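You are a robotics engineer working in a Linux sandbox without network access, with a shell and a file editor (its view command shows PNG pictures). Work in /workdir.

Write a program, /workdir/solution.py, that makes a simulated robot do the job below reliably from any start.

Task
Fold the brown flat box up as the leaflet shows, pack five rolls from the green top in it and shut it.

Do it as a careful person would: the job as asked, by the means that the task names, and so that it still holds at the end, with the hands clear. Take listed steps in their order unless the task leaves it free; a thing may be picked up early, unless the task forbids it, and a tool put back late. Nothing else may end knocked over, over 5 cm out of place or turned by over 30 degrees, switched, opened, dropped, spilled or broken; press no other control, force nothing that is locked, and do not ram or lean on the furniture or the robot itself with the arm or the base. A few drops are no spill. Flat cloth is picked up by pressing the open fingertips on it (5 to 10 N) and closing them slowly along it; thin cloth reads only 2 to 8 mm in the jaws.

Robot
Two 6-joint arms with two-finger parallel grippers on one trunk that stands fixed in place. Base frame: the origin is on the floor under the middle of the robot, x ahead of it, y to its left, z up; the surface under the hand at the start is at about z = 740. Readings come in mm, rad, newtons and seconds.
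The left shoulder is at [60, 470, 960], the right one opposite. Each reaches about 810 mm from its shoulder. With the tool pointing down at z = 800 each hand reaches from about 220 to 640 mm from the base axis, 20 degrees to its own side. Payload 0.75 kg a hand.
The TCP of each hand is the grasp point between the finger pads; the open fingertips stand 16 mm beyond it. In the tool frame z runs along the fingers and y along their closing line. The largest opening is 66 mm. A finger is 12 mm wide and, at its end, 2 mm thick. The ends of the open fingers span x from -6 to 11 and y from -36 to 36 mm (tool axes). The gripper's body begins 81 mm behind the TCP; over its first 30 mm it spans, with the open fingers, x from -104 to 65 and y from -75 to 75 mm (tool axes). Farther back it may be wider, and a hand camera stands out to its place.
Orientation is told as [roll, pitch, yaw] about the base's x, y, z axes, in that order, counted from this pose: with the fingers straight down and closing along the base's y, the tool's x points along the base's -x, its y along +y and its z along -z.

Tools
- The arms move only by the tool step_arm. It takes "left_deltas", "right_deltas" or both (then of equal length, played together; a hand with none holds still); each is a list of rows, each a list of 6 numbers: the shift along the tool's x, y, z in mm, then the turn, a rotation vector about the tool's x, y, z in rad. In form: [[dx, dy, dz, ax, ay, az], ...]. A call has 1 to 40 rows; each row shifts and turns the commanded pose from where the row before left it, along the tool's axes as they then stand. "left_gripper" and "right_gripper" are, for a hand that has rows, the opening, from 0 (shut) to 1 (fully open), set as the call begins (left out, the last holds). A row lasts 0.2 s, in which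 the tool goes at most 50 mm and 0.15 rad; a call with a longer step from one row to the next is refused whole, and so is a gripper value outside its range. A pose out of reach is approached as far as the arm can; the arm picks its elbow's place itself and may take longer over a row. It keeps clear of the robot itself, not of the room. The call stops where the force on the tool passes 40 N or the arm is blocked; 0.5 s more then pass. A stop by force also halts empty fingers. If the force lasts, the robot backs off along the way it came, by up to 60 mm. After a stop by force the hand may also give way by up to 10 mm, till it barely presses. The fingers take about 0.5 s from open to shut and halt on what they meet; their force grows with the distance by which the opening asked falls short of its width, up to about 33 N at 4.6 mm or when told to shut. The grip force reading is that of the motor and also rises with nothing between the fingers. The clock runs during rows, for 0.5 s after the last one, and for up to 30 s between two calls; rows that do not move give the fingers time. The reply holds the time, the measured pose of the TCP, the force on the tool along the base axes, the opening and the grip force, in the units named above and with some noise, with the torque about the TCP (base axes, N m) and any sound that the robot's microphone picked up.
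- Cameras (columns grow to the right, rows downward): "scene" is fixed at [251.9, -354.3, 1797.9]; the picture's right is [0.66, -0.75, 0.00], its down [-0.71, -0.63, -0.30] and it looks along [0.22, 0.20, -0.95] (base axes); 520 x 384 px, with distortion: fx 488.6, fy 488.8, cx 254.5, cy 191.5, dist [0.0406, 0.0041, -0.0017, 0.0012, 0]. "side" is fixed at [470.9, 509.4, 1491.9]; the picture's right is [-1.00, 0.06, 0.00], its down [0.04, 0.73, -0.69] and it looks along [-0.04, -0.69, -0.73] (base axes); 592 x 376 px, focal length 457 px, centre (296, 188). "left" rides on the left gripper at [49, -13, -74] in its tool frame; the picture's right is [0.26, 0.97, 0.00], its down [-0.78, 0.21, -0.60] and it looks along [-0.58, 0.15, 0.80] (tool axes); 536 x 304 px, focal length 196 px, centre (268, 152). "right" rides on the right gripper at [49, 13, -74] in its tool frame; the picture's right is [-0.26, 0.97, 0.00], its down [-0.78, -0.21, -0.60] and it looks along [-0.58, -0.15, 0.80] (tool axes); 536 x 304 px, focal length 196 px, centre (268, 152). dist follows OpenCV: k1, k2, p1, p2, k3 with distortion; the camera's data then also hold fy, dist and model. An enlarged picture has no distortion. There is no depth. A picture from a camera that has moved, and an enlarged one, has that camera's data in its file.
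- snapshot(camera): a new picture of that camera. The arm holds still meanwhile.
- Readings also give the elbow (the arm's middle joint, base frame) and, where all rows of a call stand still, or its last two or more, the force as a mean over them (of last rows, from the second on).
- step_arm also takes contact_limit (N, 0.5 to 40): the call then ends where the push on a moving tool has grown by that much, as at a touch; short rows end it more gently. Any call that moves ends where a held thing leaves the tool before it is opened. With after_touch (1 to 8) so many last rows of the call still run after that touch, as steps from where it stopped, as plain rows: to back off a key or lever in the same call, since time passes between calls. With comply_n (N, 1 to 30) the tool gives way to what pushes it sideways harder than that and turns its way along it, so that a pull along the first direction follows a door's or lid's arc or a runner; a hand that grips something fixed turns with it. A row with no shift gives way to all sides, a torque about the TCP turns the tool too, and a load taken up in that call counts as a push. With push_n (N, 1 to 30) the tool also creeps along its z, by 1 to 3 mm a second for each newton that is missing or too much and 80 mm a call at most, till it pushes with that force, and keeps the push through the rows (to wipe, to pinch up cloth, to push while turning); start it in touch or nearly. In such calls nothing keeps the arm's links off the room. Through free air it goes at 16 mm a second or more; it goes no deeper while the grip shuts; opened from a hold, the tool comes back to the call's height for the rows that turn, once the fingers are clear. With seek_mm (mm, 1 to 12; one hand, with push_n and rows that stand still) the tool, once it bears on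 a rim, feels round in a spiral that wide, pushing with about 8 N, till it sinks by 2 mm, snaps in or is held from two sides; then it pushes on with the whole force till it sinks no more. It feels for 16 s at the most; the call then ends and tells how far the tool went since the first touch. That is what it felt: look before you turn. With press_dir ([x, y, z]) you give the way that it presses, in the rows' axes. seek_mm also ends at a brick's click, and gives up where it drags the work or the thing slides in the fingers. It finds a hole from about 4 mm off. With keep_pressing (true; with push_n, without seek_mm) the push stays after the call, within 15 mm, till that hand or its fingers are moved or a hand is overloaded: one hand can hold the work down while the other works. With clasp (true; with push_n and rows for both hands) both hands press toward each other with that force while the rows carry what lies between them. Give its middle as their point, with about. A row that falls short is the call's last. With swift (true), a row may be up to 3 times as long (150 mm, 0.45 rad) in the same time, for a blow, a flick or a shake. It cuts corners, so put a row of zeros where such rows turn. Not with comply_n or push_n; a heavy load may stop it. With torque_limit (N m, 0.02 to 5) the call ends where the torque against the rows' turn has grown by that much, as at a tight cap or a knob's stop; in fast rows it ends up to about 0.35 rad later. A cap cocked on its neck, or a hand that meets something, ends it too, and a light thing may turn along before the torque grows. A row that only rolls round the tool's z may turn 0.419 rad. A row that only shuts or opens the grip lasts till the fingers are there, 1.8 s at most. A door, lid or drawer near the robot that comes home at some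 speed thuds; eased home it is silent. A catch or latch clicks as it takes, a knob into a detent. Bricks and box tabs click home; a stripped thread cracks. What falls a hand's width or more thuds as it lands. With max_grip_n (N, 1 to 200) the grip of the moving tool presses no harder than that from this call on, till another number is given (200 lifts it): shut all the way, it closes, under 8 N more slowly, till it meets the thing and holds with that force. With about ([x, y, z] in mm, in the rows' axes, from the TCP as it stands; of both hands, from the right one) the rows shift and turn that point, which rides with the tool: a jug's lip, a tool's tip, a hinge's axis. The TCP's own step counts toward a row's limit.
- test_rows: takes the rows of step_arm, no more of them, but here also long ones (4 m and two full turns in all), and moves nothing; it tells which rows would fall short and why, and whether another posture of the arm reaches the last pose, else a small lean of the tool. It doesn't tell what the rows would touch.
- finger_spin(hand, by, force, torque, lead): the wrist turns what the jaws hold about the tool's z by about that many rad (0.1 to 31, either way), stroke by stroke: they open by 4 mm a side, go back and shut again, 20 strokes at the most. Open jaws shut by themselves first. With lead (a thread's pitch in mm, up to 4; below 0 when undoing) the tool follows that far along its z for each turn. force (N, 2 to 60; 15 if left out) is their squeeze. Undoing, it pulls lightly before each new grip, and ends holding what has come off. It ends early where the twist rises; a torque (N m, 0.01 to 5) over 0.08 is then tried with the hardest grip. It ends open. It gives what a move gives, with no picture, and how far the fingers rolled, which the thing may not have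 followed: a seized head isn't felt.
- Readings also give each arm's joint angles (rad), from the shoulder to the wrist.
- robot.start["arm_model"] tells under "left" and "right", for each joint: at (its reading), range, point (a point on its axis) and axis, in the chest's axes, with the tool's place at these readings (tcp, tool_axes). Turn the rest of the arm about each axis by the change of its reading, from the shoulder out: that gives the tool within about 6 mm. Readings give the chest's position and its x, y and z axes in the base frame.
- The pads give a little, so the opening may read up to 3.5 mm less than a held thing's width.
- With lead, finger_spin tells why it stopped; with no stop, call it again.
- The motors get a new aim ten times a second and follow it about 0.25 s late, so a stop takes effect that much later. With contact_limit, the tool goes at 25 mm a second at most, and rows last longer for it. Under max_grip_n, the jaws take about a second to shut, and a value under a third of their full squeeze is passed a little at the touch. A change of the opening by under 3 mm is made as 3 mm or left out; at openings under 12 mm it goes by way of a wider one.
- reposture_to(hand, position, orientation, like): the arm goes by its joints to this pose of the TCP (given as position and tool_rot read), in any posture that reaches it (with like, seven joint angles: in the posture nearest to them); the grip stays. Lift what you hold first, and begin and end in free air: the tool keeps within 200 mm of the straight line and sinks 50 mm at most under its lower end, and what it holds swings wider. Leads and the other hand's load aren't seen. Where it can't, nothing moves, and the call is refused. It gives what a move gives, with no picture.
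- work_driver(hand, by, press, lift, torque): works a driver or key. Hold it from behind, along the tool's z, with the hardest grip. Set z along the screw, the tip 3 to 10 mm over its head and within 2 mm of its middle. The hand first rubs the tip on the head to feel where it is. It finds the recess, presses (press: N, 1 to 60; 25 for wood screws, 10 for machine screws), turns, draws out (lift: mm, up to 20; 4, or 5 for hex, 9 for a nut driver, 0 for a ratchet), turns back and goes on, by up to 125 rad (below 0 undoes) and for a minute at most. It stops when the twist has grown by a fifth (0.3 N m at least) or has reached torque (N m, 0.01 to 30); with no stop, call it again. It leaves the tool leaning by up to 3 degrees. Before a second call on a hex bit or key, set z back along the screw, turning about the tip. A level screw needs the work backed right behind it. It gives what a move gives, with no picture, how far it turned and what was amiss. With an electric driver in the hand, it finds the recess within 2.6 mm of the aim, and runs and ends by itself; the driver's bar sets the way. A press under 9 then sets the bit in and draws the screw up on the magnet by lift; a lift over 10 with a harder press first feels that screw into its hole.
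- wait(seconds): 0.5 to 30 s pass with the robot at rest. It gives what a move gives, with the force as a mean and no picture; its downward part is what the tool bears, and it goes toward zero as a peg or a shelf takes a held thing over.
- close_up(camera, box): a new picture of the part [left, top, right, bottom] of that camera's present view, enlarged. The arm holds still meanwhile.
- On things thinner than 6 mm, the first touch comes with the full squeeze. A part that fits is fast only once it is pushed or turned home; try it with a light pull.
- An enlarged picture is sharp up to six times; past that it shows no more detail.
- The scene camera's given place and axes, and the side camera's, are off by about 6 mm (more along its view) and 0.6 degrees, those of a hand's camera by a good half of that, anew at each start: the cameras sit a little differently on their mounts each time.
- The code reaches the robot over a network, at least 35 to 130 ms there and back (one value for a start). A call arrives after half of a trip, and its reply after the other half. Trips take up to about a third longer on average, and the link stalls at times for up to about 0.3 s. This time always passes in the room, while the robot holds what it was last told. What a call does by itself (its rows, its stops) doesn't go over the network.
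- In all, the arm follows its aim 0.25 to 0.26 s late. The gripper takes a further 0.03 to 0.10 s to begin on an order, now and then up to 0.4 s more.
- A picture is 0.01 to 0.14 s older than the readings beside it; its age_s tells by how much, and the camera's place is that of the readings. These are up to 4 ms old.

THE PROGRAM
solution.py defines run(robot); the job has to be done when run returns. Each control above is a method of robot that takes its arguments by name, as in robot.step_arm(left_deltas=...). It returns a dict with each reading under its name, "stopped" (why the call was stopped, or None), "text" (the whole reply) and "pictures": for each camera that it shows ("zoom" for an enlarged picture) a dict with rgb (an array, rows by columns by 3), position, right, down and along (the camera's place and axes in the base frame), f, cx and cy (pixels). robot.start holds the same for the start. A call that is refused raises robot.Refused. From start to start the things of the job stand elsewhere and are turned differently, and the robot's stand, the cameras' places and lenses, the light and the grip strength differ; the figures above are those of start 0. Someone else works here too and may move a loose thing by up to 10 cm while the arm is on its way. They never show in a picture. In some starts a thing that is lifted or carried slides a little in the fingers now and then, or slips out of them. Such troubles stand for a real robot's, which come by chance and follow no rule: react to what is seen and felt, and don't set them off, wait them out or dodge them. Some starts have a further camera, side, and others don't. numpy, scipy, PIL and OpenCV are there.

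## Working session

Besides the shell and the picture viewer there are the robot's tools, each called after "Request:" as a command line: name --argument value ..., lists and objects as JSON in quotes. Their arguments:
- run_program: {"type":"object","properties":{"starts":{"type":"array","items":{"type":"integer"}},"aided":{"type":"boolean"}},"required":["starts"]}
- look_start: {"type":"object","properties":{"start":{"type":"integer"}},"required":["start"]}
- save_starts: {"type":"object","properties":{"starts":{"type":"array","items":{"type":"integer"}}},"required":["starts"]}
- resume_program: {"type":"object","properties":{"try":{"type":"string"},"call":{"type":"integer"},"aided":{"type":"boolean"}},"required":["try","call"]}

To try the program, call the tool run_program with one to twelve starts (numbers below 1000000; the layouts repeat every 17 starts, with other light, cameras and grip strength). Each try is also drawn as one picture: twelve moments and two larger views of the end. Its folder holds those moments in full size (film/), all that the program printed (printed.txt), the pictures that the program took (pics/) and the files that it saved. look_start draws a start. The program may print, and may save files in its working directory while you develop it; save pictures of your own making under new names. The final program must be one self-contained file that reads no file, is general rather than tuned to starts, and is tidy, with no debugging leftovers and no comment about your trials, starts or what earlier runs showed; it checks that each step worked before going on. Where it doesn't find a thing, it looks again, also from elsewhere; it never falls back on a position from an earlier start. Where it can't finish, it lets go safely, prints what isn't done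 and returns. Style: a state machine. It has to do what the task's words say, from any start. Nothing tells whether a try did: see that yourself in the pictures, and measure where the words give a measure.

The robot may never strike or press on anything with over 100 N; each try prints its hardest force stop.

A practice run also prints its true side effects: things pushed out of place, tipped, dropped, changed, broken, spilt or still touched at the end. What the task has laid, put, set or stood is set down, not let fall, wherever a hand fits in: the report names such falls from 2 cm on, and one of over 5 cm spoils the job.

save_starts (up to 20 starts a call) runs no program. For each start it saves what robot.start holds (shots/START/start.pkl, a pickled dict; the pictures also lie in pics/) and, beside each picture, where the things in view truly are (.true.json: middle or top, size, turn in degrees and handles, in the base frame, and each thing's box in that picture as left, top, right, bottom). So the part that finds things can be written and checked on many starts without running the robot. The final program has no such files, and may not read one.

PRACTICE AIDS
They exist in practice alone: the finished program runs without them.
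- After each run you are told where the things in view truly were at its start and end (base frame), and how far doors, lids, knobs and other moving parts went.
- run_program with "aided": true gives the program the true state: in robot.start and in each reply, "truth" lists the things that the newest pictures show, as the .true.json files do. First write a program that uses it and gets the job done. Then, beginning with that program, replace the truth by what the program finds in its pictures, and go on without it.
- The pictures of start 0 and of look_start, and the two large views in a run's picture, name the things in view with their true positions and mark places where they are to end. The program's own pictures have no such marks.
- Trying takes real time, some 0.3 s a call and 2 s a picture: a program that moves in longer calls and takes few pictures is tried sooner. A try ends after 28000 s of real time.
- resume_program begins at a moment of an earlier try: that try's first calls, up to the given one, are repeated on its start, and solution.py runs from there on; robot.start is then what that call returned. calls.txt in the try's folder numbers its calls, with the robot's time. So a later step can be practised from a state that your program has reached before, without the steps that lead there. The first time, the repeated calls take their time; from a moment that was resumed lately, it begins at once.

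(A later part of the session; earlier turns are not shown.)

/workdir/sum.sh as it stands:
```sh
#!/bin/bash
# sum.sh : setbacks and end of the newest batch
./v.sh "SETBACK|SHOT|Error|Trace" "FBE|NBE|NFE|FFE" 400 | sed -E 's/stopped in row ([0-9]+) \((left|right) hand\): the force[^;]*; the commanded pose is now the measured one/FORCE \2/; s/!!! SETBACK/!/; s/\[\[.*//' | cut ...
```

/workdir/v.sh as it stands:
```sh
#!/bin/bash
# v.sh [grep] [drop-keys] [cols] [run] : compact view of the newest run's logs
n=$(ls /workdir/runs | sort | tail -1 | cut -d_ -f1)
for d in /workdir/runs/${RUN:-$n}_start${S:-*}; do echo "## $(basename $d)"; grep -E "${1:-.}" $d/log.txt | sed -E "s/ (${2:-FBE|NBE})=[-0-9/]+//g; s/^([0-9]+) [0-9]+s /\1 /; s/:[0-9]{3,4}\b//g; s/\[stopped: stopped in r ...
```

```bash
cd /workdir; ./sum.sh; grep -n "MARK shut" runs/169_start441/log.txt | head -1; awk '/MARK pack/{f=1} f' runs/169_start441/log.txt | grep -n -E "SETBACK|MARK|stop;" | cut -c1-330
```

```text
## 169_start436
SHOT end front=90 inner=93 NS=89 rim=86 tuck=87 box 396 42 1 
## 169_start437
! clear the roll is not in the jaws carry <- shift_roll <- put_aside <- clear
SHOT end front=90 inner=92 rim=87 box 392 16 0 
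## 169_start438
SHOT end front=90 inner=91 rim=88 box 403 54 0 
## 169_start439
SHOT end front=90 inner=91 rim=89 box 398 49 0 
## 169_start440
SHOT end front=90 inner=93 rim=86 box 391 29 0 
## 169_start441
! clear the roll is not in the jaws carry <- shift_roll <- put_aside <- clear
! check the lid does not stay shut check
! check the lid does not stay shut check
! shut FORCE right send <- push <- lower_lid <- shut
! check the lid does not stay shut check
! check the lid does not stay shut check
! shut FORCE right send <- push <- lower_lid <- shut
! check FORCE left send <- settle <- push <- check
! check FORCE left send <- settle <- push <- check
SHOT end FW=90 front=90 inner=94 lid=88 NW=90 rim=85 tuck=91 box 417 56 1 
## 169_start442
SHOT end front=90 inner=93 rim=86 tuck=87 box 401 65 0 
## 169_start443
! clear the roll is not in the jaws carry <- shift_roll <- put_aside <- clear
! lid_flaps FORCE right send <- push <- fold <- fold_flap <- lid_flaps
! check the lid does not stay shut check
SHOT end front=90 inner=92 rim=88 box 401 68 1 
## 169_start444
! clear the roll is not in the jaws carry <- shift_roll <- put_aside <- clear
SHOT end front=90 inner=92 rim=87 box 406 29 1 
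## 169_start445
! lip_over stopped in row 1 (left hand): the held thing left the tool; the commanded pose is now the measured one send <- push <- lead <- push_lip_down <- lip_over
SHOT end front=90 inner=89 rim=90 box 402 23 0 
## 169_start446
! pack the roll is not in the jaws carry <- pack
! shut the tuck flap catches on the rim tuck_in <- shut
SHOT end front=90 inner=91 rim=88 tuck=85 box 401 48 -1 
## 169_start447
! clear something is in the fingers' way carry <- shift_roll <- put_aside <- clear
SHOT end front=90 inner=90 lid=94 NS=90 NW=93 rim=89 tuck=86 box 395 58 0 
865:=== MARK shut.867 real 805
1:=== MARK pack.783 real 738
76:=== MARK shut.867 real 805
114:=== MARK check.904 real 869
118:!!! SETBACK check the lid does not stay shut check:2102
125:=== MARK shut.912 real 883
161:=== MARK check.947 real 937
165:!!! SETBACK check the lid does not stay shut check:2102
172:=== MARK shut.955 real 949
188:   stop; stopped in row 1 (right hand): the force on the tool passed its limit at 40 N (the readings are from after the stop); the commanded pose is now the measured one forces before ([-3.0, 4.2, 5.0], [4.9, 1.2, 18.2]) after [-0.6, 0.0, -0.8] [8.2, 8.0, -5.3]
190:!!! SETBACK shut stopped in row 1 (right hand): the force on the tool passed its limit at 40 N (the readings are from after the stop); the commanded pose is now the measured one send:911 <- push:932 <- lower_lid:1747 <- shut:2071
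200:=== MARK shut.980 real 993
239:=== MARK check.1018 real 1045
243:!!! SETBACK check the lid does not stay shut check:2102
250:=== MARK shut.1026 real 1057
276:=== MARK check.1051 real 1107
280:!!! SETBACK check the lid does not stay shut check:2102
287:=== MARK shut.1059 real 1118
303:   stop; stopped in row 1 (right hand): the force on the tool passed its limit at 40 N (the readings are from after the stop); the commanded pose is now the measured one forces before ([-2.7, 2.9, 3.1], [6.7, 4.1, 18.4]) after [-2.3, 1.3, -1.9] [0.4, 1.0, 1.3]
305:!!! SETBACK shut stopped in row 1 (right hand): the force on the tool passed its limit at 40 N (the readings are from after the stop); the commanded pose is now the measured one send:911 <- push:932 <- lower_lid:1747 <- shut:2071
315:=== MARK shut.1084 real 1161
349:=== MARK check.1117 real 1214
358:   stop; stopped in row 1 (left hand): the force on the tool passed its limit at 41 N (the readings are from after the stop); the commanded pose is now the measured one forces before ([-13.2, 16.0, 27.6], [-3.4, 2.1, -0.7]) after [5.0, -5.9, 6.4] [-2.6, 0.8, -2.6]
360:!!! SETBACK check stopped in row 1 (left hand): the force on the tool passed its limit at 41 N (the readings are from after the stop); the commanded pose is now the measured one send:911 <- settle:947 <- push:933 <- check:2100
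367:=== MARK shut.1132 real 1234
370:=== MARK check.1134 real 1237
379:   stop; stopped in row 1 (left hand): the force on the tool passed its limit at 40 N (the readings are from after the stop); the commanded pose is now the measured one forces before ([-9.8, 10.0, 31.9], [-1.8, 1.9, -0.9]) after [4.5, -5.5, 5.6] [-2.2, 2.3, -2.8]
381:!!! SETBACK check stopped in row 1 (left hand): the force on the tool passed its limit at 40 N (the readings are from after the stop); the commanded pose is now the measured one send:911 <- settle:947 <- push:933 <- check:2100
```

```bash
cd /workdir; awk '/MARK shut.867/{f=1} /MARK shut.955/{f=0} f' runs/169_start441/log.txt | sed -E 's/(FBE|NBE|NFE|FFE|FS|NS|front|inner|rim)=[-0-9]+ //g' | cut -c1-200
```

```text
=== MARK shut.867 real 805
868 1322s look_at_lid:2026 R14 tip -150,-170,201 miss 0,0,1 w66 g0 F-5,-11,-4 | NW=93 tuck=81 box 393 55 0 
869 SEE right look_at_lid:2026 ok clash 0.01 1.2s box 395 58 1.4 err [1.9 3.  1.4] rim=74/89 inner=101/90
870 1327s shut:2063 L14 tip 1,129,82 miss 1,2,4 w66 g0 F2,-1,4 | NW=93 tuck=81 box 393 55 0 
871 SEE left shut:2063 ok clash 0.01 0.1s box 397 56 1.3 err [4.5 1.2 1.3] rim=74/89 inner=101/90
872 1329s shut:2064 L7 tip -1,87,39 miss -1,2,-0 w0 g24 F-7,5,5 | NW=93 box 393 55 0 
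873 1330s shut:2064 L1 tip 1,85,39 miss 1,-0,-1 w0 g24 F-5,4,5 | NW=93 box 393 55 0 
874 1334s shut:2065 R17 tip 1,-347,40 miss 1,2,1 w20 g0 F-8,0,5 | tuck=81 box 393 55 0 
875 1335s swing_lid_up:1720 R5 tip 2,-282,33 miss 2,-1,-2 w20 g0 F-9,-3,6 | FW=92 tuck=81 box 393 55 0 
876 1340s swing_lid_up:1723 R24 tip 1,-80,158 miss 1,-2,-2 w66 g0 F-10,-10,2 | FW=92 lid=11 NW=93 tuck=81 box 393 55 0 
877 1343s swing_lid_up:1726 R11 tip 1,-65,93 miss 1,-1,0 w66 g0 F3,1,7 | back=90 FW=92 lid=33 box 393 54 0 
878 1344s swing_lid_up:1726 R1 tip 1,-64,91 miss 1,-0,-1 w66 g0 F3,2,6 | back=90 FW=92 lid=34 box 393 54 0 
879 1345s swing_lid_up:1726 R4 tip 1,-68,72 miss 1,1,5 w66 g1 F-8,-8,7 | back=90 lid=42 box 392 54 0 
880 1346s swing_lid_up:1726 R1 tip 1,-68,69 miss 1,1,1 w66 g1 F-7,-8,9 | back=90 lid=44 box 393 54 0 
881 1347s lower_lid:1747 R3 tip 2,-66,65 miss 2,2,5 w66 g1 F-6,-7,8 | back=90 lid=49 box 393 54 0 
882 1348s lower_lid:1747 R1 tip 1,-68,61 miss 1,0,2 w66 g1 F-4,-3,7 | back=90 lid=51 tuck=81 box 393 54 0 
883 1349s lower_lid:1747 R1 tip 1,-68,58 miss 1,-2,0 w66 g1 F-7,-8,7 | back=90 lid=54 tuck=81 box 393 54 0 
884 1350s lower_lid:1747 R1 tip 1,-68,56 miss 1,-3,-0 w66 g1 F-8,-8,8 | back=90 lid=57 tuck=81 box 393 54 0 
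885 1352s tuck_in:1756 L7 tip 1,136,104 miss 1,-1,1 w0 g23 F9,-5,-6 | back=90 FW=92 lid=59 tuck=81 box 393 54 0 
886 SEE left tuck_in:1758 ok clash 0.03 0.2s box 398 55 1.0 err [4.8 0.9 1. ] rim=74/86 inner=101/93 back=86/90 lid=63/59
887 1354s tuck_in:1761 L5 tip -1,86,108 miss -1,2,-1 w0 g23 F-8,5,4 | back=90 lid=59 tuck=81 box 393 54 0 
888 1354s tuck_in:1761 L1 tip 1,83,110 miss 1,-1,0 w0 g23 F-4,3,4 | back=90 lid=59 tuck=81 box 393 54 0 
889 1356s tuck_in:1762 L6 tip -0,63,94 miss -0,2,-2 w0 g24 F-7,6,4 | back=90 lid=60 tuck=107 box 393 54 0 
890 1357s tuck_in:1762 L1 tip 2,61,95 miss 2,0,-0 w0 g24 F-7,7,3 | back=90 lid=60 tuck=110 box 393 54 0 
891 1358s tuck_in:1765 L3 tip 1,65,88 miss 1,3,0 w0 g23 F2,0,6 | back=90 lid=60 tuck=106 box 393 54 0 
892 1359s lower_lid:1747 R2 tip 1,-65,52 miss 1,-2,-0 w66 g2 F-8,-8,7 | back=90 lid=62 tuck=106 box 393 54 0 
893 1360s tuck_in:1765 L2 tip 2,67,81 miss 2,2,-1 w0 g23 F1,0,4 | back=90 lid=63 tuck=106 box 393 54 0 
894 1361s lower_lid:1747 R1 tip 1,-63,49 miss 1,-2,-2 w66 g1 F-8,-9,8 | back=90 lid=67 tuck=106 box 393 54 0 
895 1362s tuck_in:1765 L3 tip 2,69,70 miss 2,3,-0 w0 g23 F2,-0,5 | back=90 lid=68 tuck=106 box 393 54 0 
896 1363s lower_lid:1747 R2 tip 1,-61,45 miss 1,-2,-2 w66 g1 F-8,-9,7 | back=90 lid=72 tuck=105 box 393 54 0 
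897 1364s tuck_in:1765 L3 tip 2,70,61 miss 2,3,-0 w0 g23 F2,0,4 | back=90 lid=72 tuck=105 box 393 54 0 
898 1365s tuck_in:1765 L1 tip -2,70,59 miss -2,3,-3 w0 g23 F-8,6,3 | back=90 lid=73 tuck=105 box 393 54 0 
899 1366s lower_lid:1747 R2 tip 1,-61,41 miss 1,-2,-2 w66 g1 F-8,-8,7 | back=90 lid=78 tuck=105 box 393 54 0 
900 1366s tuck_in:1765 L1 tip -2,70,58 miss -2,3,-4 w0 g23 F-8,5,4 | back=90 lid=78 tuck=105 box 393 54 0 
901 1368s tuck_in:1765 L1 tip -1,69,62 miss -1,2,1 w0 g24 F3,0,-7 | back=90 lid=78 tuck=107 box 393 54 0 
902 1369s tuck_in:1767 L6 tip -1,131,99 miss -1,-1,2 w0 g23 F9,-5,-8 | back=90 FW=92 lid=78 tuck=97 box 393 54 0 
903 1370s lower_lid:1747 R2 tip 1,-59,35 miss 1,-2,-3 w66 g1 F-10,-10,8 | back=90 FW=92 lid=86 tuck=93 box 393 54 0 
904 1372s shut:2078 R5 tip -0,-107,87 miss -0,-0,0 w66 g0 F10,8,-6 | back=59 FW=92 lid=53 NW=93 box 393 55 0 
=== MARK check.904 real 869
905 1377s park:1303 R23 tip -114,-653,244 miss -2,0,-0 w66 g0 F-7,4,-6 | lid=48 tuck=83 box 393 55 0 
906 1380s check:2091 L14 tip -32,149,110 miss -2,-1,-0 w66 g0 F10,-7,-4 | NW=93 tuck=83 box 393 55 0 
907 SEE left check:2091 ok clash 0.02 1.0s box 394 55 1.1 err [ 1.2 -0.2  1.1] rim=74/86 inner=101/93 tuck=88/83 NW=88/93
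!!! SETBACK check the lid does not stay shut check:2102
908 1383s let_go:2114 L2 tip -29,150,110 miss -0,-0,0 w66 g0 F9,-7,-4 | NW=93 tuck=83 box 393 55 0 
909 1384s draw_back:958 L6 tip -36,164,181 miss -3,2,-2 w66 g0 F-1,-0,-7 | NW=93 tuck=83 box 393 55 0 
910 1388s park:1303 L14 tip -91,373,242 miss -1,-4,-2 w66 g0 F10,-2,1 | box 393 55 0 
911 SEE scene locate:1333 ok clash 0.01 0.2s box 396 55 1.1 err [3.2 0.4 1.1] rim=74/86 inner=101/93
912 SEE scene recover:2125 ok clash 0.01 1.3s box 396 57 1.1 err [2.9 1.8 1.1] rim=74/86 inner=101/93
912 SEE scene recover:2125 ok clash 0.01 0.5s box 396 57 1.1 err [2.8 2.3 1.1] rim=74/86 inner=101/93
=== MARK shut.912 real 883
913 1394s look_at_lid:2026 R14 tip -150,-168,201 miss 0,2,1 w66 g0 F-6,-12,-4 | back=51 FW=92 lid=48 NW=93 tuck=83 box 393 55 0 
914 SEE right look_at_lid:2026 ok clash 0.02 1.1s box 396 58 1.5 err [3.1 2.6 1.5] back=51/51 lid=48/48 NW=88/93
915 1399s shut:2063 L14 tip -1,128,77 miss -1,1,-2 w66 g0 F-4,5,4 | NW=93 tuck=83 box 393 55 0 
916 SEE left shut:2063 ok clash 0.01 0.1s box 397 56 1.2 err [3.6 1.2 1.2] rim=74/86 inner=101/93 NW=88/93
917 1400s shut:2064 L6 tip 1,86,41 miss 1,1,1 w0 g23 F-7,6,5 | NW=93 tuck=83 box 393 55 0 
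918 1401s shut:2064 L1 tip 1,85,39 miss 1,-0,-1 w0 g23 F-7,4,5 | NW=93 tuck=83 box 393 55 0 
919 1405s shut:2065 R17 tip -2,-347,42 miss -2,1,3 w21 g0 F-9,-1,4 | box 393 55 0 
920 1408s push_back_wall_up:1732 R9 tip -0,-134,48 miss -0,-3,-4 w21 g0 F-9,-6,4 | back=51 lid=48 box 393 54 0 
921 1408s push_back_wall_up:1732 R1 tip 1,-131,53 miss 1,0,0 w21 g0 F2,0,-6 | back=51 lid=48 box 393 54 0 
922 1412s push_back_wall_up:1733 R16 tip 3,-74,58 miss 3,-4,-3 w21 g0 F-11,-12,5 | back=90 lid=53 tuck=82 box 394 55 1 
923 1414s push_back_wall_up:1734 R7 tip -1,-67,59 miss -1,-2,-3 w66 g0 F-7,-9,2 | back=84 lid=63 tuck=82 box 393 55 1 
924 1415s lower_lid:1747 R3 tip -1,-65,55 miss -1,-1,-1 w66 g0 F-9,-9,5 | back=84 lid=68 tuck=82 box 393 55 1 
925 1417s tuck_in:1756 L7 tip 3,138,104 miss 3,1,1 w0 g23 F9,-5,-8 | back=85 FW=91 lid=68 tuck=82 box 393 55 1 
926 SEE left tuck_in:1758 ok clash 0.02 0.3s box 397 56 1.3 err [3.8 0.5 0.3] rim=74/86 inner=101/93 back=90/85 lid=62/68
927 1419s tuck_in:1761 L5 tip -0,86,102 miss -0,-0,1 w0 g23 F-8,5,4 | back=85 lid=68 tuck=82 box 393 55 1 
928 1420s tuck_in:1761 L1 tip 1,85,101 miss 1,-1,0 w0 g23 F-8,5,3 | back=85 lid=68 tuck=82 box 393 55 1 
929 1422s tuck_in:1762 L6 tip 2,64,88 miss 2,1,-1 w0 g23 F-7,7,5 | back=85 lid=68 tuck=100 box 393 55 1 
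930 1423s tuck_in:1762 L1 tip 1,62,88 miss 1,-0,-0 w0 g22 F-6,6,6 | back=85 lid=68 tuck=102 box 393 55 1 
931 1423s tuck_in:1765 L1 tip 0,65,84 miss 0,1,-1 w0 g22 F1,-1,5 | back=85 lid=68 tuck=101 box 394 55 1 
932 1424s lower_lid:1747 R2 tip 0,-62,52 miss 0,0,0 w66 g0 F-9,-8,6 | back=85 lid=71 tuck=100 box 394 55 1 
933 1425s tuck_in:1765 L2 tip -0,66,76 miss -0,1,-1 w0 g23 F1,-1,5 | back=85 lid=71 tuck=101 box 394 55 1 
934 1426s lower_lid:1747 R1 tip 0,-61,50 miss 0,0,-0 w66 g1 F-8,-8,8 | back=86 lid=73 tuck=100 box 394 55 1 
935 1427s tuck_in:1765 L3 tip -1,68,66 miss -1,1,-2 w0 g23 F-1,1,4 | back=86 lid=74 tuck=102 box 394 55 1 
936 1428s lower_lid:1747 R1 tip 0,-60,47 miss 0,-0,-0 w66 g1 F-8,-9,6 | back=86 lid=75 tuck=102 box 394 55 1 
937 1429s tuck_in:1765 L2 tip -0,68,59 miss -0,1,-2 w0 g23 F-1,2,4 | back=86 lid=76 tuck=102 box 394 55 1 
938 1430s tuck_in:1765 L1 tip 0,68,61 miss 0,1,-1 w0 g23 F-1,0,-7 | back=86 lid=76 tuck=102 box 394 55 1 
939 1430s lower_lid:1747 R1 tip 1,-59,44 miss 1,-0,-1 w66 g0 F-9,-9,7 | back=86 lid=78 tuck=102 box 394 55 1 
940 1431s tuck_in:1765 L1 tip 1,68,62 miss 1,1,0 w0 g22 F4,-2,-8 | back=86 lid=78 tuck=102 box 394 55 1 
941 1432s lower_lid:1747 R1 tip 1,-59,42 miss 1,-1,0 w66 g1 F-9,-11,10 | back=86 lid=81 tuck=102 box 394 55 1 
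942 1433s tuck_in:1765 L1 tip 2,69,62 miss 2,1,1 w0 g22 F6,-3,-2 | back=87 lid=81 tuck=102 box 394 55 1 
943 1434s tuck_in:1765 L1 tip 2,69,62 miss 2,2,0 w0 g23 F-1,3,4 | back=87 lid=81 tuck=101 box 394 55 1 
944 1435s tuck_in:1767 L6 tip 1,133,96 miss 1,1,-1 w0 g23 F9,-4,-7 | back=87 FW=91 lid=81 tuck=93 box 394 56 1 
945 1436s lower_lid:1747 R2 tip 2,-58,39 miss 2,-0,1 w66 g0 F-9,-9,8 | back=87 FW=91 lid=84 tuck=92 box 394 57 1 
946 1437s lower_lid:1747 R2 tip 2,-57,35 miss 2,-0,1 w66 g1 F-8,-10,8 | back=87 FW=91 lid=88 tuck=91 box 394 57 1 
947 1439s shut:2078 R7 tip -2,-109,87 miss -2,-2,0 w66 g0 F8,7,-6 | back=57 FW=91 lid=54 NW=92 box 394 57 1 
=== MARK check.947 real 937
948 1445s park:1303 R23 tip -115,-655,243 miss -2,-1,-1 w66 g0 F-7,5,-7 | lid=51 tuck=83 box 394 57 1 
949 1448s check:2091 L14 tip -30,151,111 miss -0,1,1 w66 g0 F10,-8,-3 | NW=92 tuck=83 box 394 57 1 
950 SEE left check:2091 ok clash 0.01 1.0s box 396 57 1.5 err [1.8 0.4 0.5] rim=74/86 inner=101/93 tuck=88/83 NW=88/92
!!! SETBACK check the lid does not stay shut check:2102
951 1450s let_go:2114 L2 tip -29,149,111 miss -0,0,0 w66 g0 F9,-6,-4 | NW=92 tuck=83 box 394 57 1 
952 1452s draw_back:958 L6 tip -34,160,184 miss -0,-1,-0 w66 g0 F1,0,-7 | lid=51 NW=92 tuck=83 box 394 57 1 
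953 1455s park:1303 L14 tip -92,371,245 miss -3,-4,1 w66 g0 F10,-3,1 | box 394 57 1 
954 SEE scene locate:1333 ok clash 0.01 0.2s box 397 58 1.5 err [3.4 1.  0.5] rim=74/86 inner=101/93
955 SEE scene recover:2125 ok clash 0.01 1.2s box 397 59 1.5 err [3.2 2.4 0.5] rim=74/86 inner=101/93
955 SEE scene recover:2125 ok clash 0.01 0.5s box 397 60 1.5 err [3.2 2.9 0.5] rim=74/86 inner=101/93
```

```bash
cd /workdir; for f in runs/165_start*/log.txt runs/169_start*/log.txt; do echo "## $f"; awk '/MARK shut/{c++} c>=1' $f | grep -E "^[0-9]+ [0-9]+s (shut:|lower_lid|tuck_in)" | awk '{a[NR]=$0} /shut:.* R[0-9]+ / && a[NR-1] ~ /lower_lid/ {print a[NR-1]; print $0} /shut:.* L1 /{print}' | sed -E 's/(FBE|NBE|NFE|FFE|FS|NS|front|inner|rim)=[-0-9]+ //g; s/ box.*//' | cut -c1-150 | head -6; done
```

```text
## runs/165_start424/log.txt
832 1331s shut:2054 L1 tip 1,86,38 miss 1,1,-1 w0 g19 F1,-1,4 | NW=94
866 1377s lower_lid:1737 R2 tip 3,-58,34 miss 3,-1,-1 w66 g1 F-9,-8,7 | back=88 FW=88 lid=89 tuck=90
867 1379s shut:2068 R7 tip 2,-107,88 miss 2,0,1 w66 g0 F10,9,-7 | back=87 lid=89 tuck=90
## runs/165_start425/log.txt
## runs/165_start426/log.txt
854 1337s shut:2054 L1 tip 1,84,40 miss 1,-1,0 w0 g16 F2,-1,3 | NW=92
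892 1385s lower_lid:1737 R2 tip 2,-58,34 miss 2,-1,-1 w66 g0 F-6,-8,8 | back=88 FW=94 lid=91 tuck=89
893 1387s shut:2068 R7 tip 2,-106,86 miss 2,0,-1 w66 g0 F9,8,-7 | back=88 lid=93 tuck=87
## runs/165_start427/log.txt
841 1276s shut:2054 L1 tip 1,85,38 miss 1,0,-2 w0 g26 F-9,4,6 | NW=93
870 1316s lower_lid:1737 R2 tip 1,-57,33 miss 1,-0,-1 w66 g1 F-8,-10,8 | back=88 FW=92 lid=91 tuck=89
871 1318s shut:2068 R7 tip -2,-106,88 miss -2,1,2 w66 g0 F10,8,-7 | back=88 lid=92 tuck=88
## runs/165_start428/log.txt
818 1258s shut:2054 L1 tip 2,85,39 miss 2,-0,-1 w0 g25 F-8,6,5 | NW=92
850 1299s lower_lid:1737 R2 tip 3,-58,35 miss 3,-1,1 w66 g0 F-7,-10,9 | back=87 FW=88 lid=88 tuck=91
851 1301s shut:2068 R7 tip 1,-106,87 miss 1,1,0 w66 g0 F9,7,-8 | back=87 lid=88 tuck=90
## runs/165_start429/log.txt
859 1354s shut:2054 L1 tip 1,86,39 miss 1,1,-0 w0 g23 F0,-0,4 | NW=92
896 1401s lower_lid:1737 R2 tip 1,-58,34 miss 1,-1,-1 w66 g1 F-8,-9,8 | back=89 FW=93 lid=89 tuck=91
897 1403s shut:2068 R7 tip -0,-105,89 miss -0,2,3 w66 g0 F9,8,-7 | back=88 lid=91 tuck=88
## runs/165_start430/log.txt
852 1347s shut:2054 L1 tip 0,84,40 miss 0,-1,-0 w0 g26 F-6,4,5 | NW=90
882 1389s lower_lid:1737 R2 tip 0,-60,33 miss 0,-2,-2 w66 g0 F-4,-6,7 | back=88 FW=88 lid=92 tuck=88
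883 1391s shut:2068 R7 tip -3,-107,88 miss -3,-0,1 w66 g0 F9,8,-7 | back=88 lid=92 tuck=88
## runs/165_start431/log.txt
803 1249s shut:2054 L1 tip 1,85,39 miss 1,0,-1 w0 g26 F-9,6,6 | NW=91
834 1291s lower_lid:1737 R2 tip 2,-57,35 miss 2,-0,-0 w66 g0 F-8,-7,8 | back=88 FW=92 lid=90 tuck=89
835 1294s shut:2068 R7 tip -2,-105,88 miss -2,1,1 w66 g0 F10,7,-8 | back=88 lid=91 tuck=89
## runs/165_start432/log.txt
839 1297s shut:2054 L1 tip 2,86,39 miss 2,1,-1 w0 g24 F-7,6,5 | NW=95
873 1341s lower_lid:1737 R2 tip 2,-58,35 miss 2,-1,0 w66 g0 F-6,-8,9 | back=87 FW=94 lid=88 tuck=90
874 1343s shut:2068 R7 tip 3,-107,88 miss 3,-0,2 w66 g0 F9,5,-7 | back=87 lid=89 tuck=90
## runs/165_start433/log.txt
896 1411s shut:2054 L1 tip 2,85,39 miss 2,-0,-1 w0 g26 F-3,1,-6 | NW=92
929 1456s lower_lid:1737 R2 tip 2,-58,36 miss 2,-1,1 w66 g0 F-5,-8,9 | back=87 FW=91 lid=87 tuck=91
930 1458s shut:2068 R7 tip -1,-105,88 miss -1,2,2 w66 g0 F8,7,-7 | back=87 lid=88 tuck=91
## runs/165_start434/log.txt
855 1362s shut:2054 L1 tip 2,86,38 miss 2,1,-2 w0 g17 F-9,3,6 | NW=90
884 1404s lower_lid:1737 R3 tip 1,-59,35 miss 1,-2,-3 w66 g1 F-7,-10,7 | back=90 FW=88 lid=88 tuck=92
885 1405s shut:2068 R5 tip 2,-107,87 miss 2,-0,0 w66 g0 F9,8,-7 | back=88 lid=91 tuck=89
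## runs/165_start435/log.txt
802 1232s shut:2054 L1 tip 2,86,38 miss 2,1,-1 w0 g23 F2,-2,4 | NW=94
842 1279s lower_lid:1737 R3 tip 3,-60,33 miss 3,-3,-2 w66 g2 F-5,-7,9 | back=88 FW=90 lid=91 tuck=88
843 1281s shut:2068 R7 tip -0,-108,82 miss -0,-1,-5 w66 g0 F9,7,-7 | back=88 lid=92 tuck=88
## runs/169_start436/log.txt
883 1354s shut:2064 L1 tip 1,85,40 miss 1,-0,0 w0 g26 F2,-1,4 | NW=92
921 1400s lower_lid:1747 R2 tip 4,-59,34 miss 4,-2,-1 w66 g0 F-3,-5,6 | back=88 FW=93 lid=88 tuck=90
922 1402s shut:2078 R7 tip 1,-104,88 miss 1,3,1 w66 g0 F9,8,-7 | back=88 lid=90 tuck=89
## runs/169_start437/log.txt
852 1315s shut:2064 L1 tip 2,85,40 miss 2,0,0 w0 g23 F5,-3,-9 | NW=91
883 1357s lower_lid:1747 R2 tip 2,-57,36 miss 2,0,1 w66 g0 F-6,-7,8 | back=88 FW=88 lid=86 tuck=92
884 1359s shut:2078 R7 tip 3,-106,86 miss 3,0,-1 w66 g0 F10,7,-7 | back=87 lid=87 tuck=91
## runs/169_start438/log.txt
847 1291s shut:2064 L1 tip 1,85,39 miss 1,-0,-1 w0 g25 F2,-1,4 | NW=93
881 1335s lower_lid:1747 R2 tip 1,-58,33 miss 1,-1,-2 w66 g0 F-5,-7,7 | back=88 FW=94 lid=91 tuck=88
882 1337s shut:2078 R7 tip 2,-105,86 miss 2,2,-0 w66 g0 F10,9,-7 | back=88 lid=92 tuck=88
## runs/169_start439/log.txt
797 1301s shut:2064 L1 tip 1,86,39 miss 1,1,-0 w0 g22 F-6,4,5 | NW=90
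825 1343s lower_lid:1747 R3 tip 1,-61,34 miss 1,-3,-4 w66 g0 F-5,-7,8 | back=90 FW=94 lid=88 tuck=91
826 1345s shut:2078 R5 tip 2,-107,84 miss 2,0,-2 w66 g0 F9,9,-7 | back=88 lid=90 tuck=89
## runs/169_start440/log.txt
908 1364s shut:2064 L1 tip 1,84,40 miss 1,-1,0 w0 g26 F10,-4,-7 | NW=92
936 1404s lower_lid:1747 R3 tip 0,-59,32 miss 0,-2,-2 w66 g1 F-6,-7,7 | back=88 FW=89 lid=92 tuck=88
937 1406s shut:2078 R7 tip -2,-106,88 miss -2,1,1 w66 g0 F8,7,-6 | back=88 lid=92 tuck=88
## runs/169_start441/log.txt
873 1330s shut:2064 L1 tip 1,85,39 miss 1,-0,-1 w0 g24 F-5,4,5 | NW=93
903 1370s lower_lid:1747 R2 tip 1,-59,35 miss 1,-2,-3 w66 g1 F-10,-10,8 | back=90 FW=92 lid=86 tuck=93
904 1372s shut:2078 R5 tip -0,-107,87 miss -0,-0,0 w66 g0 F10,8,-6 | back=59 FW=92 lid=53 NW=93
918 1401s shut:2064 L1 tip 1,85,39 miss 1,-0,-1 w0 g23 F-7,4,5 | NW=93 tuck=83
946 1437s lower_lid:1747 R2 tip 2,-57,35 miss 2,-0,1 w66 g1 F-8,-10,8 | back=87 FW=91 lid=88 tuck=91
947 1439s shut:2078 R7 tip -2,-109,87 miss -2,-2,0 w66 g0 F8,7,-6 | back=57 FW=91 lid=54 NW=92
## runs/169_start442/log.txt
830 1304s shut:2064 L1 tip 1,85,39 miss 1,0,-0 w0 g16 F-8,4,5 | NW=94
863 1349s lower_lid:1747 R1 tip 3,-59,35 miss 3,-1,-3 w66 g0 F-2,-4,6 | back=89 FW=94 lid=86 tuck=93
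864 1351s shut:2078 R5 tip -1,-106,88 miss -1,1,2 w66 g0 F9,8,-7 | back=87 lid=87 tuck=91
## runs/169_start443/log.txt
884 1390s shut:2064 L1 tip 2,84,39 miss 2,-1,-1 w0 g17 F3,-1,3 | NW=94
912 1431s lower_lid:1747 R3 tip -0,-60,36 miss -0,-2,-2 w66 g0 F-6,-8,8 | back=90 FW=88 lid=86 tuck=94
913 1433s shut:2078 R5 tip -1,-105,89 miss -1,2,2 w66 g0 F9,8,-6 | back=60 FW=88 lid=53 NW=94
927 1463s shut:2064 L1 tip 3,86,38 miss 3,1,-1 w0 g17 F-10,5,5 | NW=94 tuck=73
966 1508s lower_lid:1747 R2 tip 2,-58,34 miss 2,-1,-1 w66 g1 F-7,-8,8 | back=88 FW=88 lid=91 tuck=88
967 1510s shut:2078 R7 tip -0,-106,88 miss -0,1,2 w66 g0 F10,8,-7 | back=88 lid=91 tuck=88
## runs/169_start444/log.txt
823 1294s shut:2064 L1 tip 2,85,39 miss 2,0,-1 w0 g25 F-4,3,5 | NW=92
859 1342s lower_lid:1747 R2 tip 3,-58,36 miss 3,-1,1 w66 g0 F-8,-10,9 | back=87 FW=91 lid=88 tuck=91
860 1344s shut:2078 R7 tip -3,-106,87 miss -3,1,-0 w66 g0 F9,7,-6 | back=87 lid=89 tuck=90
## runs/169_start445/log.txt
918 1415s shut:2064 L1 tip 0,85,38 miss 0,-0,-1 w0 g26 F4,-0,4 | NW=91
957 1463s lower_lid:1747 R2 tip 1,-58,32 miss 1,-1,-3 w66 g1 F-5,-6,7 | back=88 FW=92 lid=90 tuck=89
958 1465s shut:2078 R7 tip 2,-108,87 miss 2,-1,0 w66 g0 F10,7,-6 | back=88 lid=92 tuck=88
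## runs/169_start446/log.txt
839 1303s shut:2064 L1 tip 2,86,38 miss 2,1,-1 w0 g24 F-8,4,6 | NW=92
## runs/169_start447/log.txt
913 1452s shut:2064 L1 tip 1,84,40 miss 1,-1,0 w0 g25 F1,0,3 | NW=93
```

```bash
cd /workdir; for s in 165_start433 165_start434 169_start437 169_start442 169_start443 169_start446 169_start447; do echo "## $s"; awk '/MARK shut/{c++} c>=1' runs/$s/log.txt | grep -E "lower_lid|tuck_in:17[56]7|shut:20[67][0-9] R[0-9] |SETBACK|SEE left tuck|check:.* L[0-9] " | tail -12 | sed -E 's/(FBE|NBE|NFE|FFE|FS|NS|front|inner|rim)=[-0-9/]+ //g' | cut -c1-190; done; grep -h "heard" runs/169*/log.txt | grep -v -E "press_tabs|work_walls" | cut -c1-60,150-300 | head
```

```text
## 165_start433
917 1444s lower_lid:1737 R1 tip 1,-62,51 miss 1,-1,1 w66 g0 F-4,-5,7 | back=89 lid=67 tuck=99 box 397 57 1 
919 1446s lower_lid:1737 R1 tip 1,-62,49 miss 1,-2,0 w66 g0 F-4,-7,6 | back=88 lid=70 tuck=98 box 397 57 1 
921 1448s lower_lid:1737 R1 tip 1,-62,46 miss 1,-2,-1 w66 g0 F-7,-7,7 | back=87 lid=75 tuck=97 box 397 57 1 
924 1451s lower_lid:1737 R1 tip 1,-61,42 miss 1,-2,-2 w66 g0 F-7,-8,7 | back=86 lid=80 tuck=96 box 397 57 1 
927 1454s tuck_in:1757 L6 tip -0,135,98 miss -0,3,1 w0 g26 F9,-4,-7 | back=87 FW=91 lid=81 tuck=93 box 397 57 1 
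928 1455s lower_lid:1737 R3 tip 1,-59,38 miss 1,-1,-0 w66 g0 F-7,-10,10 | back=87 FW=91 lid=85 tuck=92 box 397 58 1 
929 1456s lower_lid:1737 R2 tip 2,-58,36 miss 2,-1,1 w66 g0 F-5,-8,9 | back=87 FW=91 lid=87 tuck=91 box 397 59 1 
930 1458s shut:2068 R7 tip -1,-105,88 miss -1,2,2 w66 g0 F8,7,-7 | back=87 lid=88 tuck=91 box 397 59 1 
935 1475s check:2089 L1 tip 0,55,90 miss 0,-0,0 w50 g0 F3,-2,5 | FW=91 lid=88 NW=91 tuck=91 box 397 59 1 
937 1478s check:2090 L1 tip -1,56,52 miss -1,1,-2 w50 g0 F-12,12,2 | FW=91 lid=94 NW=91 tuck=86 box 397 59 1 
938 1479s check:2090 L1 tip 0,55,52 miss 0,-0,-2 w50 g0 F5,-6,-5 | FW=91 lid=94 NW=91 tuck=86 box 397 59 1 
939 1481s check:2091 L5 tip -1,56,108 miss -1,1,-2 w50 g0 F-2,2,-7 | FW=91 lid=94 NW=91 tuck=86 box 397 59 1 
## 165_start434
866 1382s lower_lid:1737 R1 tip 1,-65,55 miss 1,-0,-0 w66 g1 F-8,-7,8 | back=90 lid=60 tuck=69 box 393 63 1 
868 SEE left tuck_in:1748 ok clash 0.09 0.2s box 397 63 0.5 err [ 4.1 -0.4 -0.5] back=91/90 lid=60/60
873 1392s lower_lid:1737 R2 tip 1,-65,51 miss 1,-2,-2 w66 g1 F-10,-10,8 | back=90 lid=66 tuck=109 box 393 63 1 
875 1394s lower_lid:1737 R2 tip 1,-63,48 miss 1,-2,-2 w66 g0 F-7,-8,7 | back=90 lid=71 tuck=103 box 393 63 1 
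878 1397s lower_lid:1737 R2 tip 1,-61,44 miss 1,-2,-2 w66 g0 F-8,-12,8 | back=90 lid=76 tuck=104 box 393 63 1 
883 1403s tuck_in:1757 L6 tip 1,131,98 miss 1,-1,1 w0 g17 F11,-4,-7 | back=90 FW=88 lid=78 tuck=97 box 393 63 1 
884 1404s lower_lid:1737 R3 tip 1,-59,35 miss 1,-2,-3 w66 g1 F-7,-10,7 | back=90 FW=88 lid=88 tuck=92 box 393 64 1 
885 1405s shut:2068 R5 tip 2,-107,87 miss 2,-0,0 w66 g0 F9,8,-7 | back=88 lid=91 tuck=89 box 393 64 1 
890 1422s check:2089 L1 tip -0,55,89 miss -0,-0,-1 w50 g0 F3,-2,4 | FW=88 lid=91 NW=90 tuck=89 box 393 64 1 
892 1425s check:2090 L1 tip -0,56,52 miss -0,1,-2 w50 g0 F-7,7,3 | FW=88 lid=94 NW=90 tuck=86 box 393 64 1 
893 1426s check:2090 L1 tip -0,54,54 miss -0,-1,-0 w50 g0 F6,-5,-5 | FW=88 lid=94 NW=90 tuck=86 box 393 64 1 
894 1428s check:2091 L5 tip -3,55,108 miss -3,0,-2 w50 g0 F-1,1,-6 | lid=94 NW=90 tuck=86 box 393 64 1 
## 169_start437
873 1347s lower_lid:1747 R1 tip 1,-62,48 miss 1,-1,-1 w66 g0 F-10,-9,7 | back=87 lid=73 tuck=105 box 392 15 0 
875 1349s lower_lid:1747 R2 tip 0,-60,45 miss 0,-1,-1 w66 g0 F-8,-7,7 | back=87 lid=75 tuck=105 box 392 15 0 
878 1352s lower_lid:1747 R2 tip 1,-59,42 miss 1,-0,-1 w66 g0 F-10,-9,7 | back=88 lid=79 tuck=105 box 392 15 0 
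881 1355s tuck_in:1767 L6 tip 1,132,98 miss 1,0,1 w0 g23 F8,-6,-8 | back=88 FW=88 lid=79 tuck=95 box 392 16 0 
882 1356s lower_lid:1747 R2 tip 2,-57,39 miss 2,0,1 w66 g0 F-9,-10,8 | back=88 FW=88 lid=82 tuck=94 box 392 16 0 
883 1357s lower_lid:1747 R2 tip 2,-57,36 miss 2,0,1 w66 g0 F-6,-7,8 | back=88 FW=88 lid=86 tuck=92 box 392 17 0 
884 1359s shut:2078 R7 tip 3,-106,86 miss 3,0,-1 w66 g0 F10,7,-7 | back=87 lid=87 tuck=91 box 392 17 0 
889 1374s check:2099 L1 tip -0,55,88 miss -0,0,-2 w50 g0 F2,-2,5 | FW=88 lid=87 NW=91 tuck=91 box 392 17 0 
890 1375s check:2099 L1 tip -1,56,88 miss -1,1,-2 w50 g0 F12,-15,-3 | FW=88 lid=87 NW=91 tuck=91 box 392 17 0 
892 1379s check:2100 L1 tip 1,53,55 miss 1,-2,1 w50 g0 F2,-4,-5 | FW=88 lid=94 NW=91 tuck=86 box 392 16 0 
893 1380s check:2100 L1 tip 1,53,56 miss 1,-2,2 w50 g0 F11,-13,-5 | FW=88 lid=94 NW=91 tuck=86 box 392 16 0 
894 1381s check:2101 L5 tip -1,55,110 miss -1,-0,0 w50 g0 F0,1,-6 | FW=88 lid=94 NW=91 tuck=86 box 392 16 0 
## 169_start442
853 1339s lower_lid:1747 R2 tip 2,-61,46 miss 2,-2,-1 w66 g0 F-7,-10,8 | back=90 lid=70 tuck=103 box 401 60 0 
856 1342s lower_lid:1747 R2 tip 2,-61,44 miss 2,-2,-0 w66 g0 F-8,-11,10 | back=90 lid=73 tuck=105 box 401 61 0 
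859 1345s lower_lid:1747 R1 tip 3,-60,43 miss 3,-2,0 w66 g0 F-8,-12,11 | back=90 lid=75 tuck=106 box 401 61 0 
861 1347s tuck_in:1767 L6 tip 1,132,97 miss 1,-0,-0 w0 g15 F9,-4,-8 | back=90 FW=94 lid=76 tuck=97 box 401 62 0 
862 1348s lower_lid:1747 R2 tip 3,-59,40 miss 3,-1,2 w66 g0 F-7,-9,10 | back=90 FW=94 lid=79 tuck=96 box 402 63 0 
863 1349s lower_lid:1747 R1 tip 3,-59,35 miss 3,-1,-3 w66 g0 F-2,-4,6 | back=89 FW=94 lid=86 tuck=93 box 402 64 0 
864 1351s shut:2078 R5 tip -1,-106,88 miss -1,1,2 w66 g0 F9,8,-7 | back=87 lid=87 tuck=91 box 401 65 0 
869 1368s check:2099 L1 tip -1,56,90 miss -1,1,-0 w50 g0 F1,-1,3 | FW=94 lid=87 NW=94 tuck=91 box 401 65 0 
870 1368s check:2099 L1 tip -0,56,88 miss -0,1,-2 w50 g0 F-11,12,-0 | FW=94 lid=87 NW=94 tuck=91 box 401 65 0 
872 1372s check:2100 L1 tip -0,57,53 miss -0,2,-1 w50 g0 F9,-10,-5 | FW=94 lid=93 NW=94 tuck=87 box 401 65 0 
873 1373s check:2100 L1 tip 1,56,55 miss 1,1,1 w50 g0 F-0,2,-7 | FW=94 lid=93 NW=94 tuck=87 box 401 65 0 
874 1374s check:2101 L5 tip 1,56,111 miss 1,1,1 w50 g0 F-3,3,-6 | FW=94 lid=93 NW=94 tuck=87 box 401 65 0 
## 169_start443
957 1500s lower_lid:1747 R1 tip 2,-59,45 miss 2,-0,-0 w66 g1 F-4,-8,8 | back=86 lid=79 tuck=101 box 401 68 1 
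960 1502s lower_lid:1747 R1 tip 2,-59,45 miss 2,-0,1 w66 g1 F-6,-9,8 | back=86 lid=79 tuck=98 box 401 68 1 
961 1503s lower_lid:1747 R1 tip 2,-59,42 miss 2,-1,-1 w66 g1 F-7,-9,7 | back=87 lid=82 tuck=98 box 401 67 1 
964 1506s tuck_in:1767 L6 tip 1,133,98 miss 1,1,0 w0 g18 F10,-4,-8 | back=87 FW=88 lid=83 tuck=93 box 401 67 1 
965 1508s lower_lid:1747 R2 tip 2,-59,38 miss 2,-1,-1 w66 g1 F-6,-8,9 | back=87 FW=88 lid=87 tuck=91 box 401 68 1 
966 1508s lower_lid:1747 R2 tip 2,-58,34 miss 2,-1,-1 w66 g1 F-7,-8,8 | back=88 FW=88 lid=91 tuck=88 box 401 68 1 
967 1510s shut:2078 R7 tip -0,-106,88 miss -0,1,2 w66 g0 F10,8,-7 | back=88 lid=91 tuck=88 box 401 68 1 
972 1527s check:2099 L1 tip -1,55,89 miss -1,0,-1 w50 g0 F2,-1,5 | FW=88 lid=91 NW=94 tuck=88 box 401 68 1 
973 1528s check:2099 L1 tip -0,55,88 miss -0,0,-2 w50 g0 F11,-13,-2 | FW=88 lid=91 NW=94 tuck=88 box 401 68 1 
975 1531s check:2100 L1 tip -0,57,52 miss -0,2,-2 w50 g0 F-8,9,2 | FW=88 lid=94 NW=94 tuck=86 box 401 68 1 
976 1532s check:2100 L1 tip 0,55,53 miss 0,-0,-1 w50 g0 F-1,2,-8 | FW=88 lid=94 NW=94 tuck=86 box 401 68 1 
977 1534s check:2101 L5 tip -2,55,110 miss -2,0,0 w50 g0 F-0,1,-6 | lid=94 NW=94 tuck=86 box 401 68 1 
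## 169_start446
875 1346s lower_lid:1747 R1 tip 2,-58,47 miss 2,1,2 w66 g0 F-4,-6,13 | back=90 lid=70 tuck=104 box 403 51 -1 
876 1347s lower_lid:1747 R1 tip 2,-58,47 miss 2,1,2 w66 g0 F-4,-6,13 | back=90 lid=70 tuck=104 box 403 51 -1 
879 1349s lower_lid:1747 R1 tip 2,-58,47 miss 2,1,3 w66 g0 F-3,-5,14 | back=90 lid=70 tuck=105 box 404 51 -1 
880 1350s lower_lid:1747 R1 tip 2,-58,47 miss 2,1,3 w66 g0 F-0,-2,16 | back=90 lid=70 tuck=105 box 404 51 -1 
883 1352s lower_lid:1747 R1 tip 2,-58,46 miss 2,0,2 w66 g0 F1,-1,15 | back=90 lid=71 tuck=105 box 403 51 -1 
884 1353s lower_lid:1747 R1 tip 2,-59,46 miss 2,0,2 w66 g0 F-1,-3,17 | back=90 lid=72 tuck=105 box 403 51 -1 
!!! SETBACK shut the tuck flap catches on the rim tuck_in:1769 <- shut:2074
901 1389s check:2099 L1 tip 0,56,89 miss 0,1,-1 w50 g0 F2,-2,6 | FW=90 lid=93 NW=92 tuck=86 box 400 50 -1 
902 1390s check:2099 L1 tip -0,55,89 miss -0,-0,-1 w50 g0 F12,-12,-2 | FW=90 lid=93 NW=92 tuck=86 box 400 50 -1 
904 1393s check:2100 L1 tip 1,54,56 miss 1,-1,2 w50 g1 F-9,10,8 | FW=90 lid=95 NW=92 tuck=85 box 401 49 -1 
905 1394s check:2100 L1 tip 1,53,56 miss 1,-2,2 w50 g0 F10,-9,-1 | FW=90 lid=95 NW=92 tuck=85 box 401 48 -1 
906 1396s check:2101 L5 tip 0,55,109 miss 0,-0,-1 w50 g0 F-0,1,-7 | FW=90 lid=95 NW=92 tuck=85 box 401 48 -1 
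## 169_start447
936 1486s lower_lid:1747 R1 tip 0,-62,51 miss 0,-1,1 w66 g0 F-3,-5,10 | back=90 lid=64 tuck=104 box 396 59 0 
938 1488s lower_lid:1747 R1 tip 0,-62,50 miss 0,-1,1 w66 g0 F-7,-9,12 | back=90 lid=66 tuck=103 box 396 59 0 
940 1490s lower_lid:1747 R1 tip 0,-62,49 miss 0,-2,1 w66 g0 F-6,-9,12 | back=90 lid=68 tuck=103 box 396 59 0 
942 1492s lower_lid:1747 R1 tip -0,-61,49 miss -0,-2,2 w66 g1 F-6,-8,12 | back=90 lid=69 tuck=103 box 396 59 0 
943 1492s lower_lid:1747 R1 tip 0,-61,48 miss 0,-1,1 w66 g0 F-6,-8,13 | back=90 lid=69 tuck=103 box 396 59 0 
948 1497s lower_lid:1747 R1 tip 0,-60,47 miss 0,-1,2 w66 g0 F-6,-8,14 | back=90 lid=71 tuck=106 box 396 59 0 
949 1498s lower_lid:1747 R1 tip 0,-60,47 miss 0,-1,2 w66 g0 F-1,-5,16 | back=90 lid=70 tuck=107 box 396 59 0 
954 1503s tuck_in:1767 L6 tip 0,133,98 miss 0,1,0 w0 g24 F7,-4,-6 | back=87 FW=91 lid=88 tuck=90 box 395 58 0 
960 1522s check:2099 L1 tip -0,55,90 miss -0,-0,0 w50 g0 F1,-1,4 | FW=91 lid=89 NW=93 tuck=90 box 395 58 0 
962 1526s check:2100 L1 tip -1,55,52 miss -1,-0,-2 w50 g0 F11,-12,-4 | FW=91 lid=94 NW=93 tuck=86 box 395 58 0 
963 1527s check:2100 L1 tip -0,55,53 miss -0,0,-1 w50 g0 F-1,-1,-7 | FW=91 lid=94 NW=93 tuck=86 box 395 58 0 
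964 1528s check:2101 L5 tip 0,55,109 miss 0,0,-1 w50 g0 F-1,0,-6 | FW=91 lid=94 NW=93 tuck=86 box 395 58 0 
```

```bash
cd /workdir; for f in runs/165_start*/log.txt runs/169_start*/log.txt; do echo -n "$f "; awk '/MARK lid_flaps/{f=1} /MARK to_rolls/{f=0} f' $f | grep -o " tuck=[0-9]* " | tr -d ' ' | sed 's/tuck=//' | uniq | tr '\n' ' '; echo -n " | wings "; awk '/MARK to_rolls/{f=1} /MARK shut/{f=0} f' $f | grep -o -E " (NW|FW)=[0-9]+ " | sort | uniq -c | sort -rn | head -2 | awk '{printf "%s ",$2}';  echo; done; grep -l "does not stay shut" runs/1[2-6]*/log.txt
```

```text
runs/165_start424/log.txt 1 23 41 59 56 27 48 67 98 112 137 134 106 80 72  | wings NW=94 FW=87 
runs/165_start425/log.txt  | wings 
runs/165_start426/log.txt 1 2 24 41 60 27 49 70 94 111 129 128 102 74 69  | wings FW=95 NW=92 
runs/165_start427/log.txt 1 23 41 60 28 49 67 94 112 132 130 105 80 71  | wings FW=93 NW=93 
runs/165_start428/log.txt 23 41 60 57 29 48 68 96 116 140 111 85 73  | wings FW=86 NW=92 
runs/165_start429/log.txt 1 4 28 48 68 32 33 58 83 103 118 144 137 109 85 74  | wings FW=93 NW=92 
runs/165_start430/log.txt 1 23 41 60 28 48 69 97 114 139 135 108 82 72  | wings FW=88 NW=90 
runs/165_start431/log.txt 1 23 42 61 27 49 68 97 114 135 131 106 80 71  | wings NW=91 FW=93 
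runs/165_start432/log.txt 1 23 42 60 28 48 66 70 75 76 78 69 42 66 86 105 118 139 136 108 84 74  | wings NW=95 FW=94 
runs/165_start433/log.txt 1 23 41 59 28 49 66 81 100 103 124 123 96 66  | wings NW=92 FW=91 
runs/165_start434/log.txt 1 23 42 61 56 28 49 68 78 109 130 105 79 70  | wings NW=90 FW=88 
runs/165_start435/log.txt 1 24 42 61 29 49 69 91 117 141 112 87 74  | wings NW=94 FW=91 
runs/169_start436/log.txt 1 23 41 61 28 48 68 98 114 139 134 118 83 72  | wings NW=92 FW=93 
runs/169_start437/log.txt 22 41 60 61 27 28 49 69 102 118 148 142 112 87 76  | wings FW=88 NW=91 
runs/169_start438/log.txt 1 24 42 60 29 49 66 83 116 145 125 90 76  | wings FW=94 NW=93 
runs/169_start439/log.txt 1 23 41 58 27 48 68 97 112 133 131 106 79 71  | wings FW=94 NW=90 
runs/169_start440/log.txt 1 23 40 59 27 50 67 73 72 77 79 82 76 44 67 84 104 116 137 135 108 82 72  | wings NW=92 FW=89 
runs/169_start441/log.txt 23 41 60 27 49 70 106 121 151 149 114 92 82  | wings FW=92 NW=93 
runs/169_start442/log.txt 23 41 60 28 48 67 86 115 116 138 111 86 72  | wings FW=94 NW=94 
runs/169_start443/log.txt 1 22 40 58 55 26 48 55 61 65 66 36 35 61 80 101 116 136 133 106 80 72  | wings FW=87 NW=94 
runs/169_start444/log.txt 1 24 43 62 29 50 68 96 114 137 136 107 83 72  | wings NW=92 FW=91 
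runs/169_start445/log.txt 1 23 41 59 60 28 50 68 95 112 136 130 105 80 70  | wings NW=91 FW=92 
runs/169_start446/log.txt 1 23 42 60 28 50 69 99 114 139 138 108 83 72  | wings FW=90 NW=92 
runs/169_start447/log.txt 1 23 13 35 55 71 34 36 63 83 105 119 139 138 110 87 73  | wings FW=92 NW=93 
runs/136_start253/log.txt
runs/154_start421/log.txt
runs/156_start421/log.txt
runs/159_start421/log.txt
runs/160_start421/log.txt
runs/169_start441/log.txt
runs/169_start443/log.txt
```

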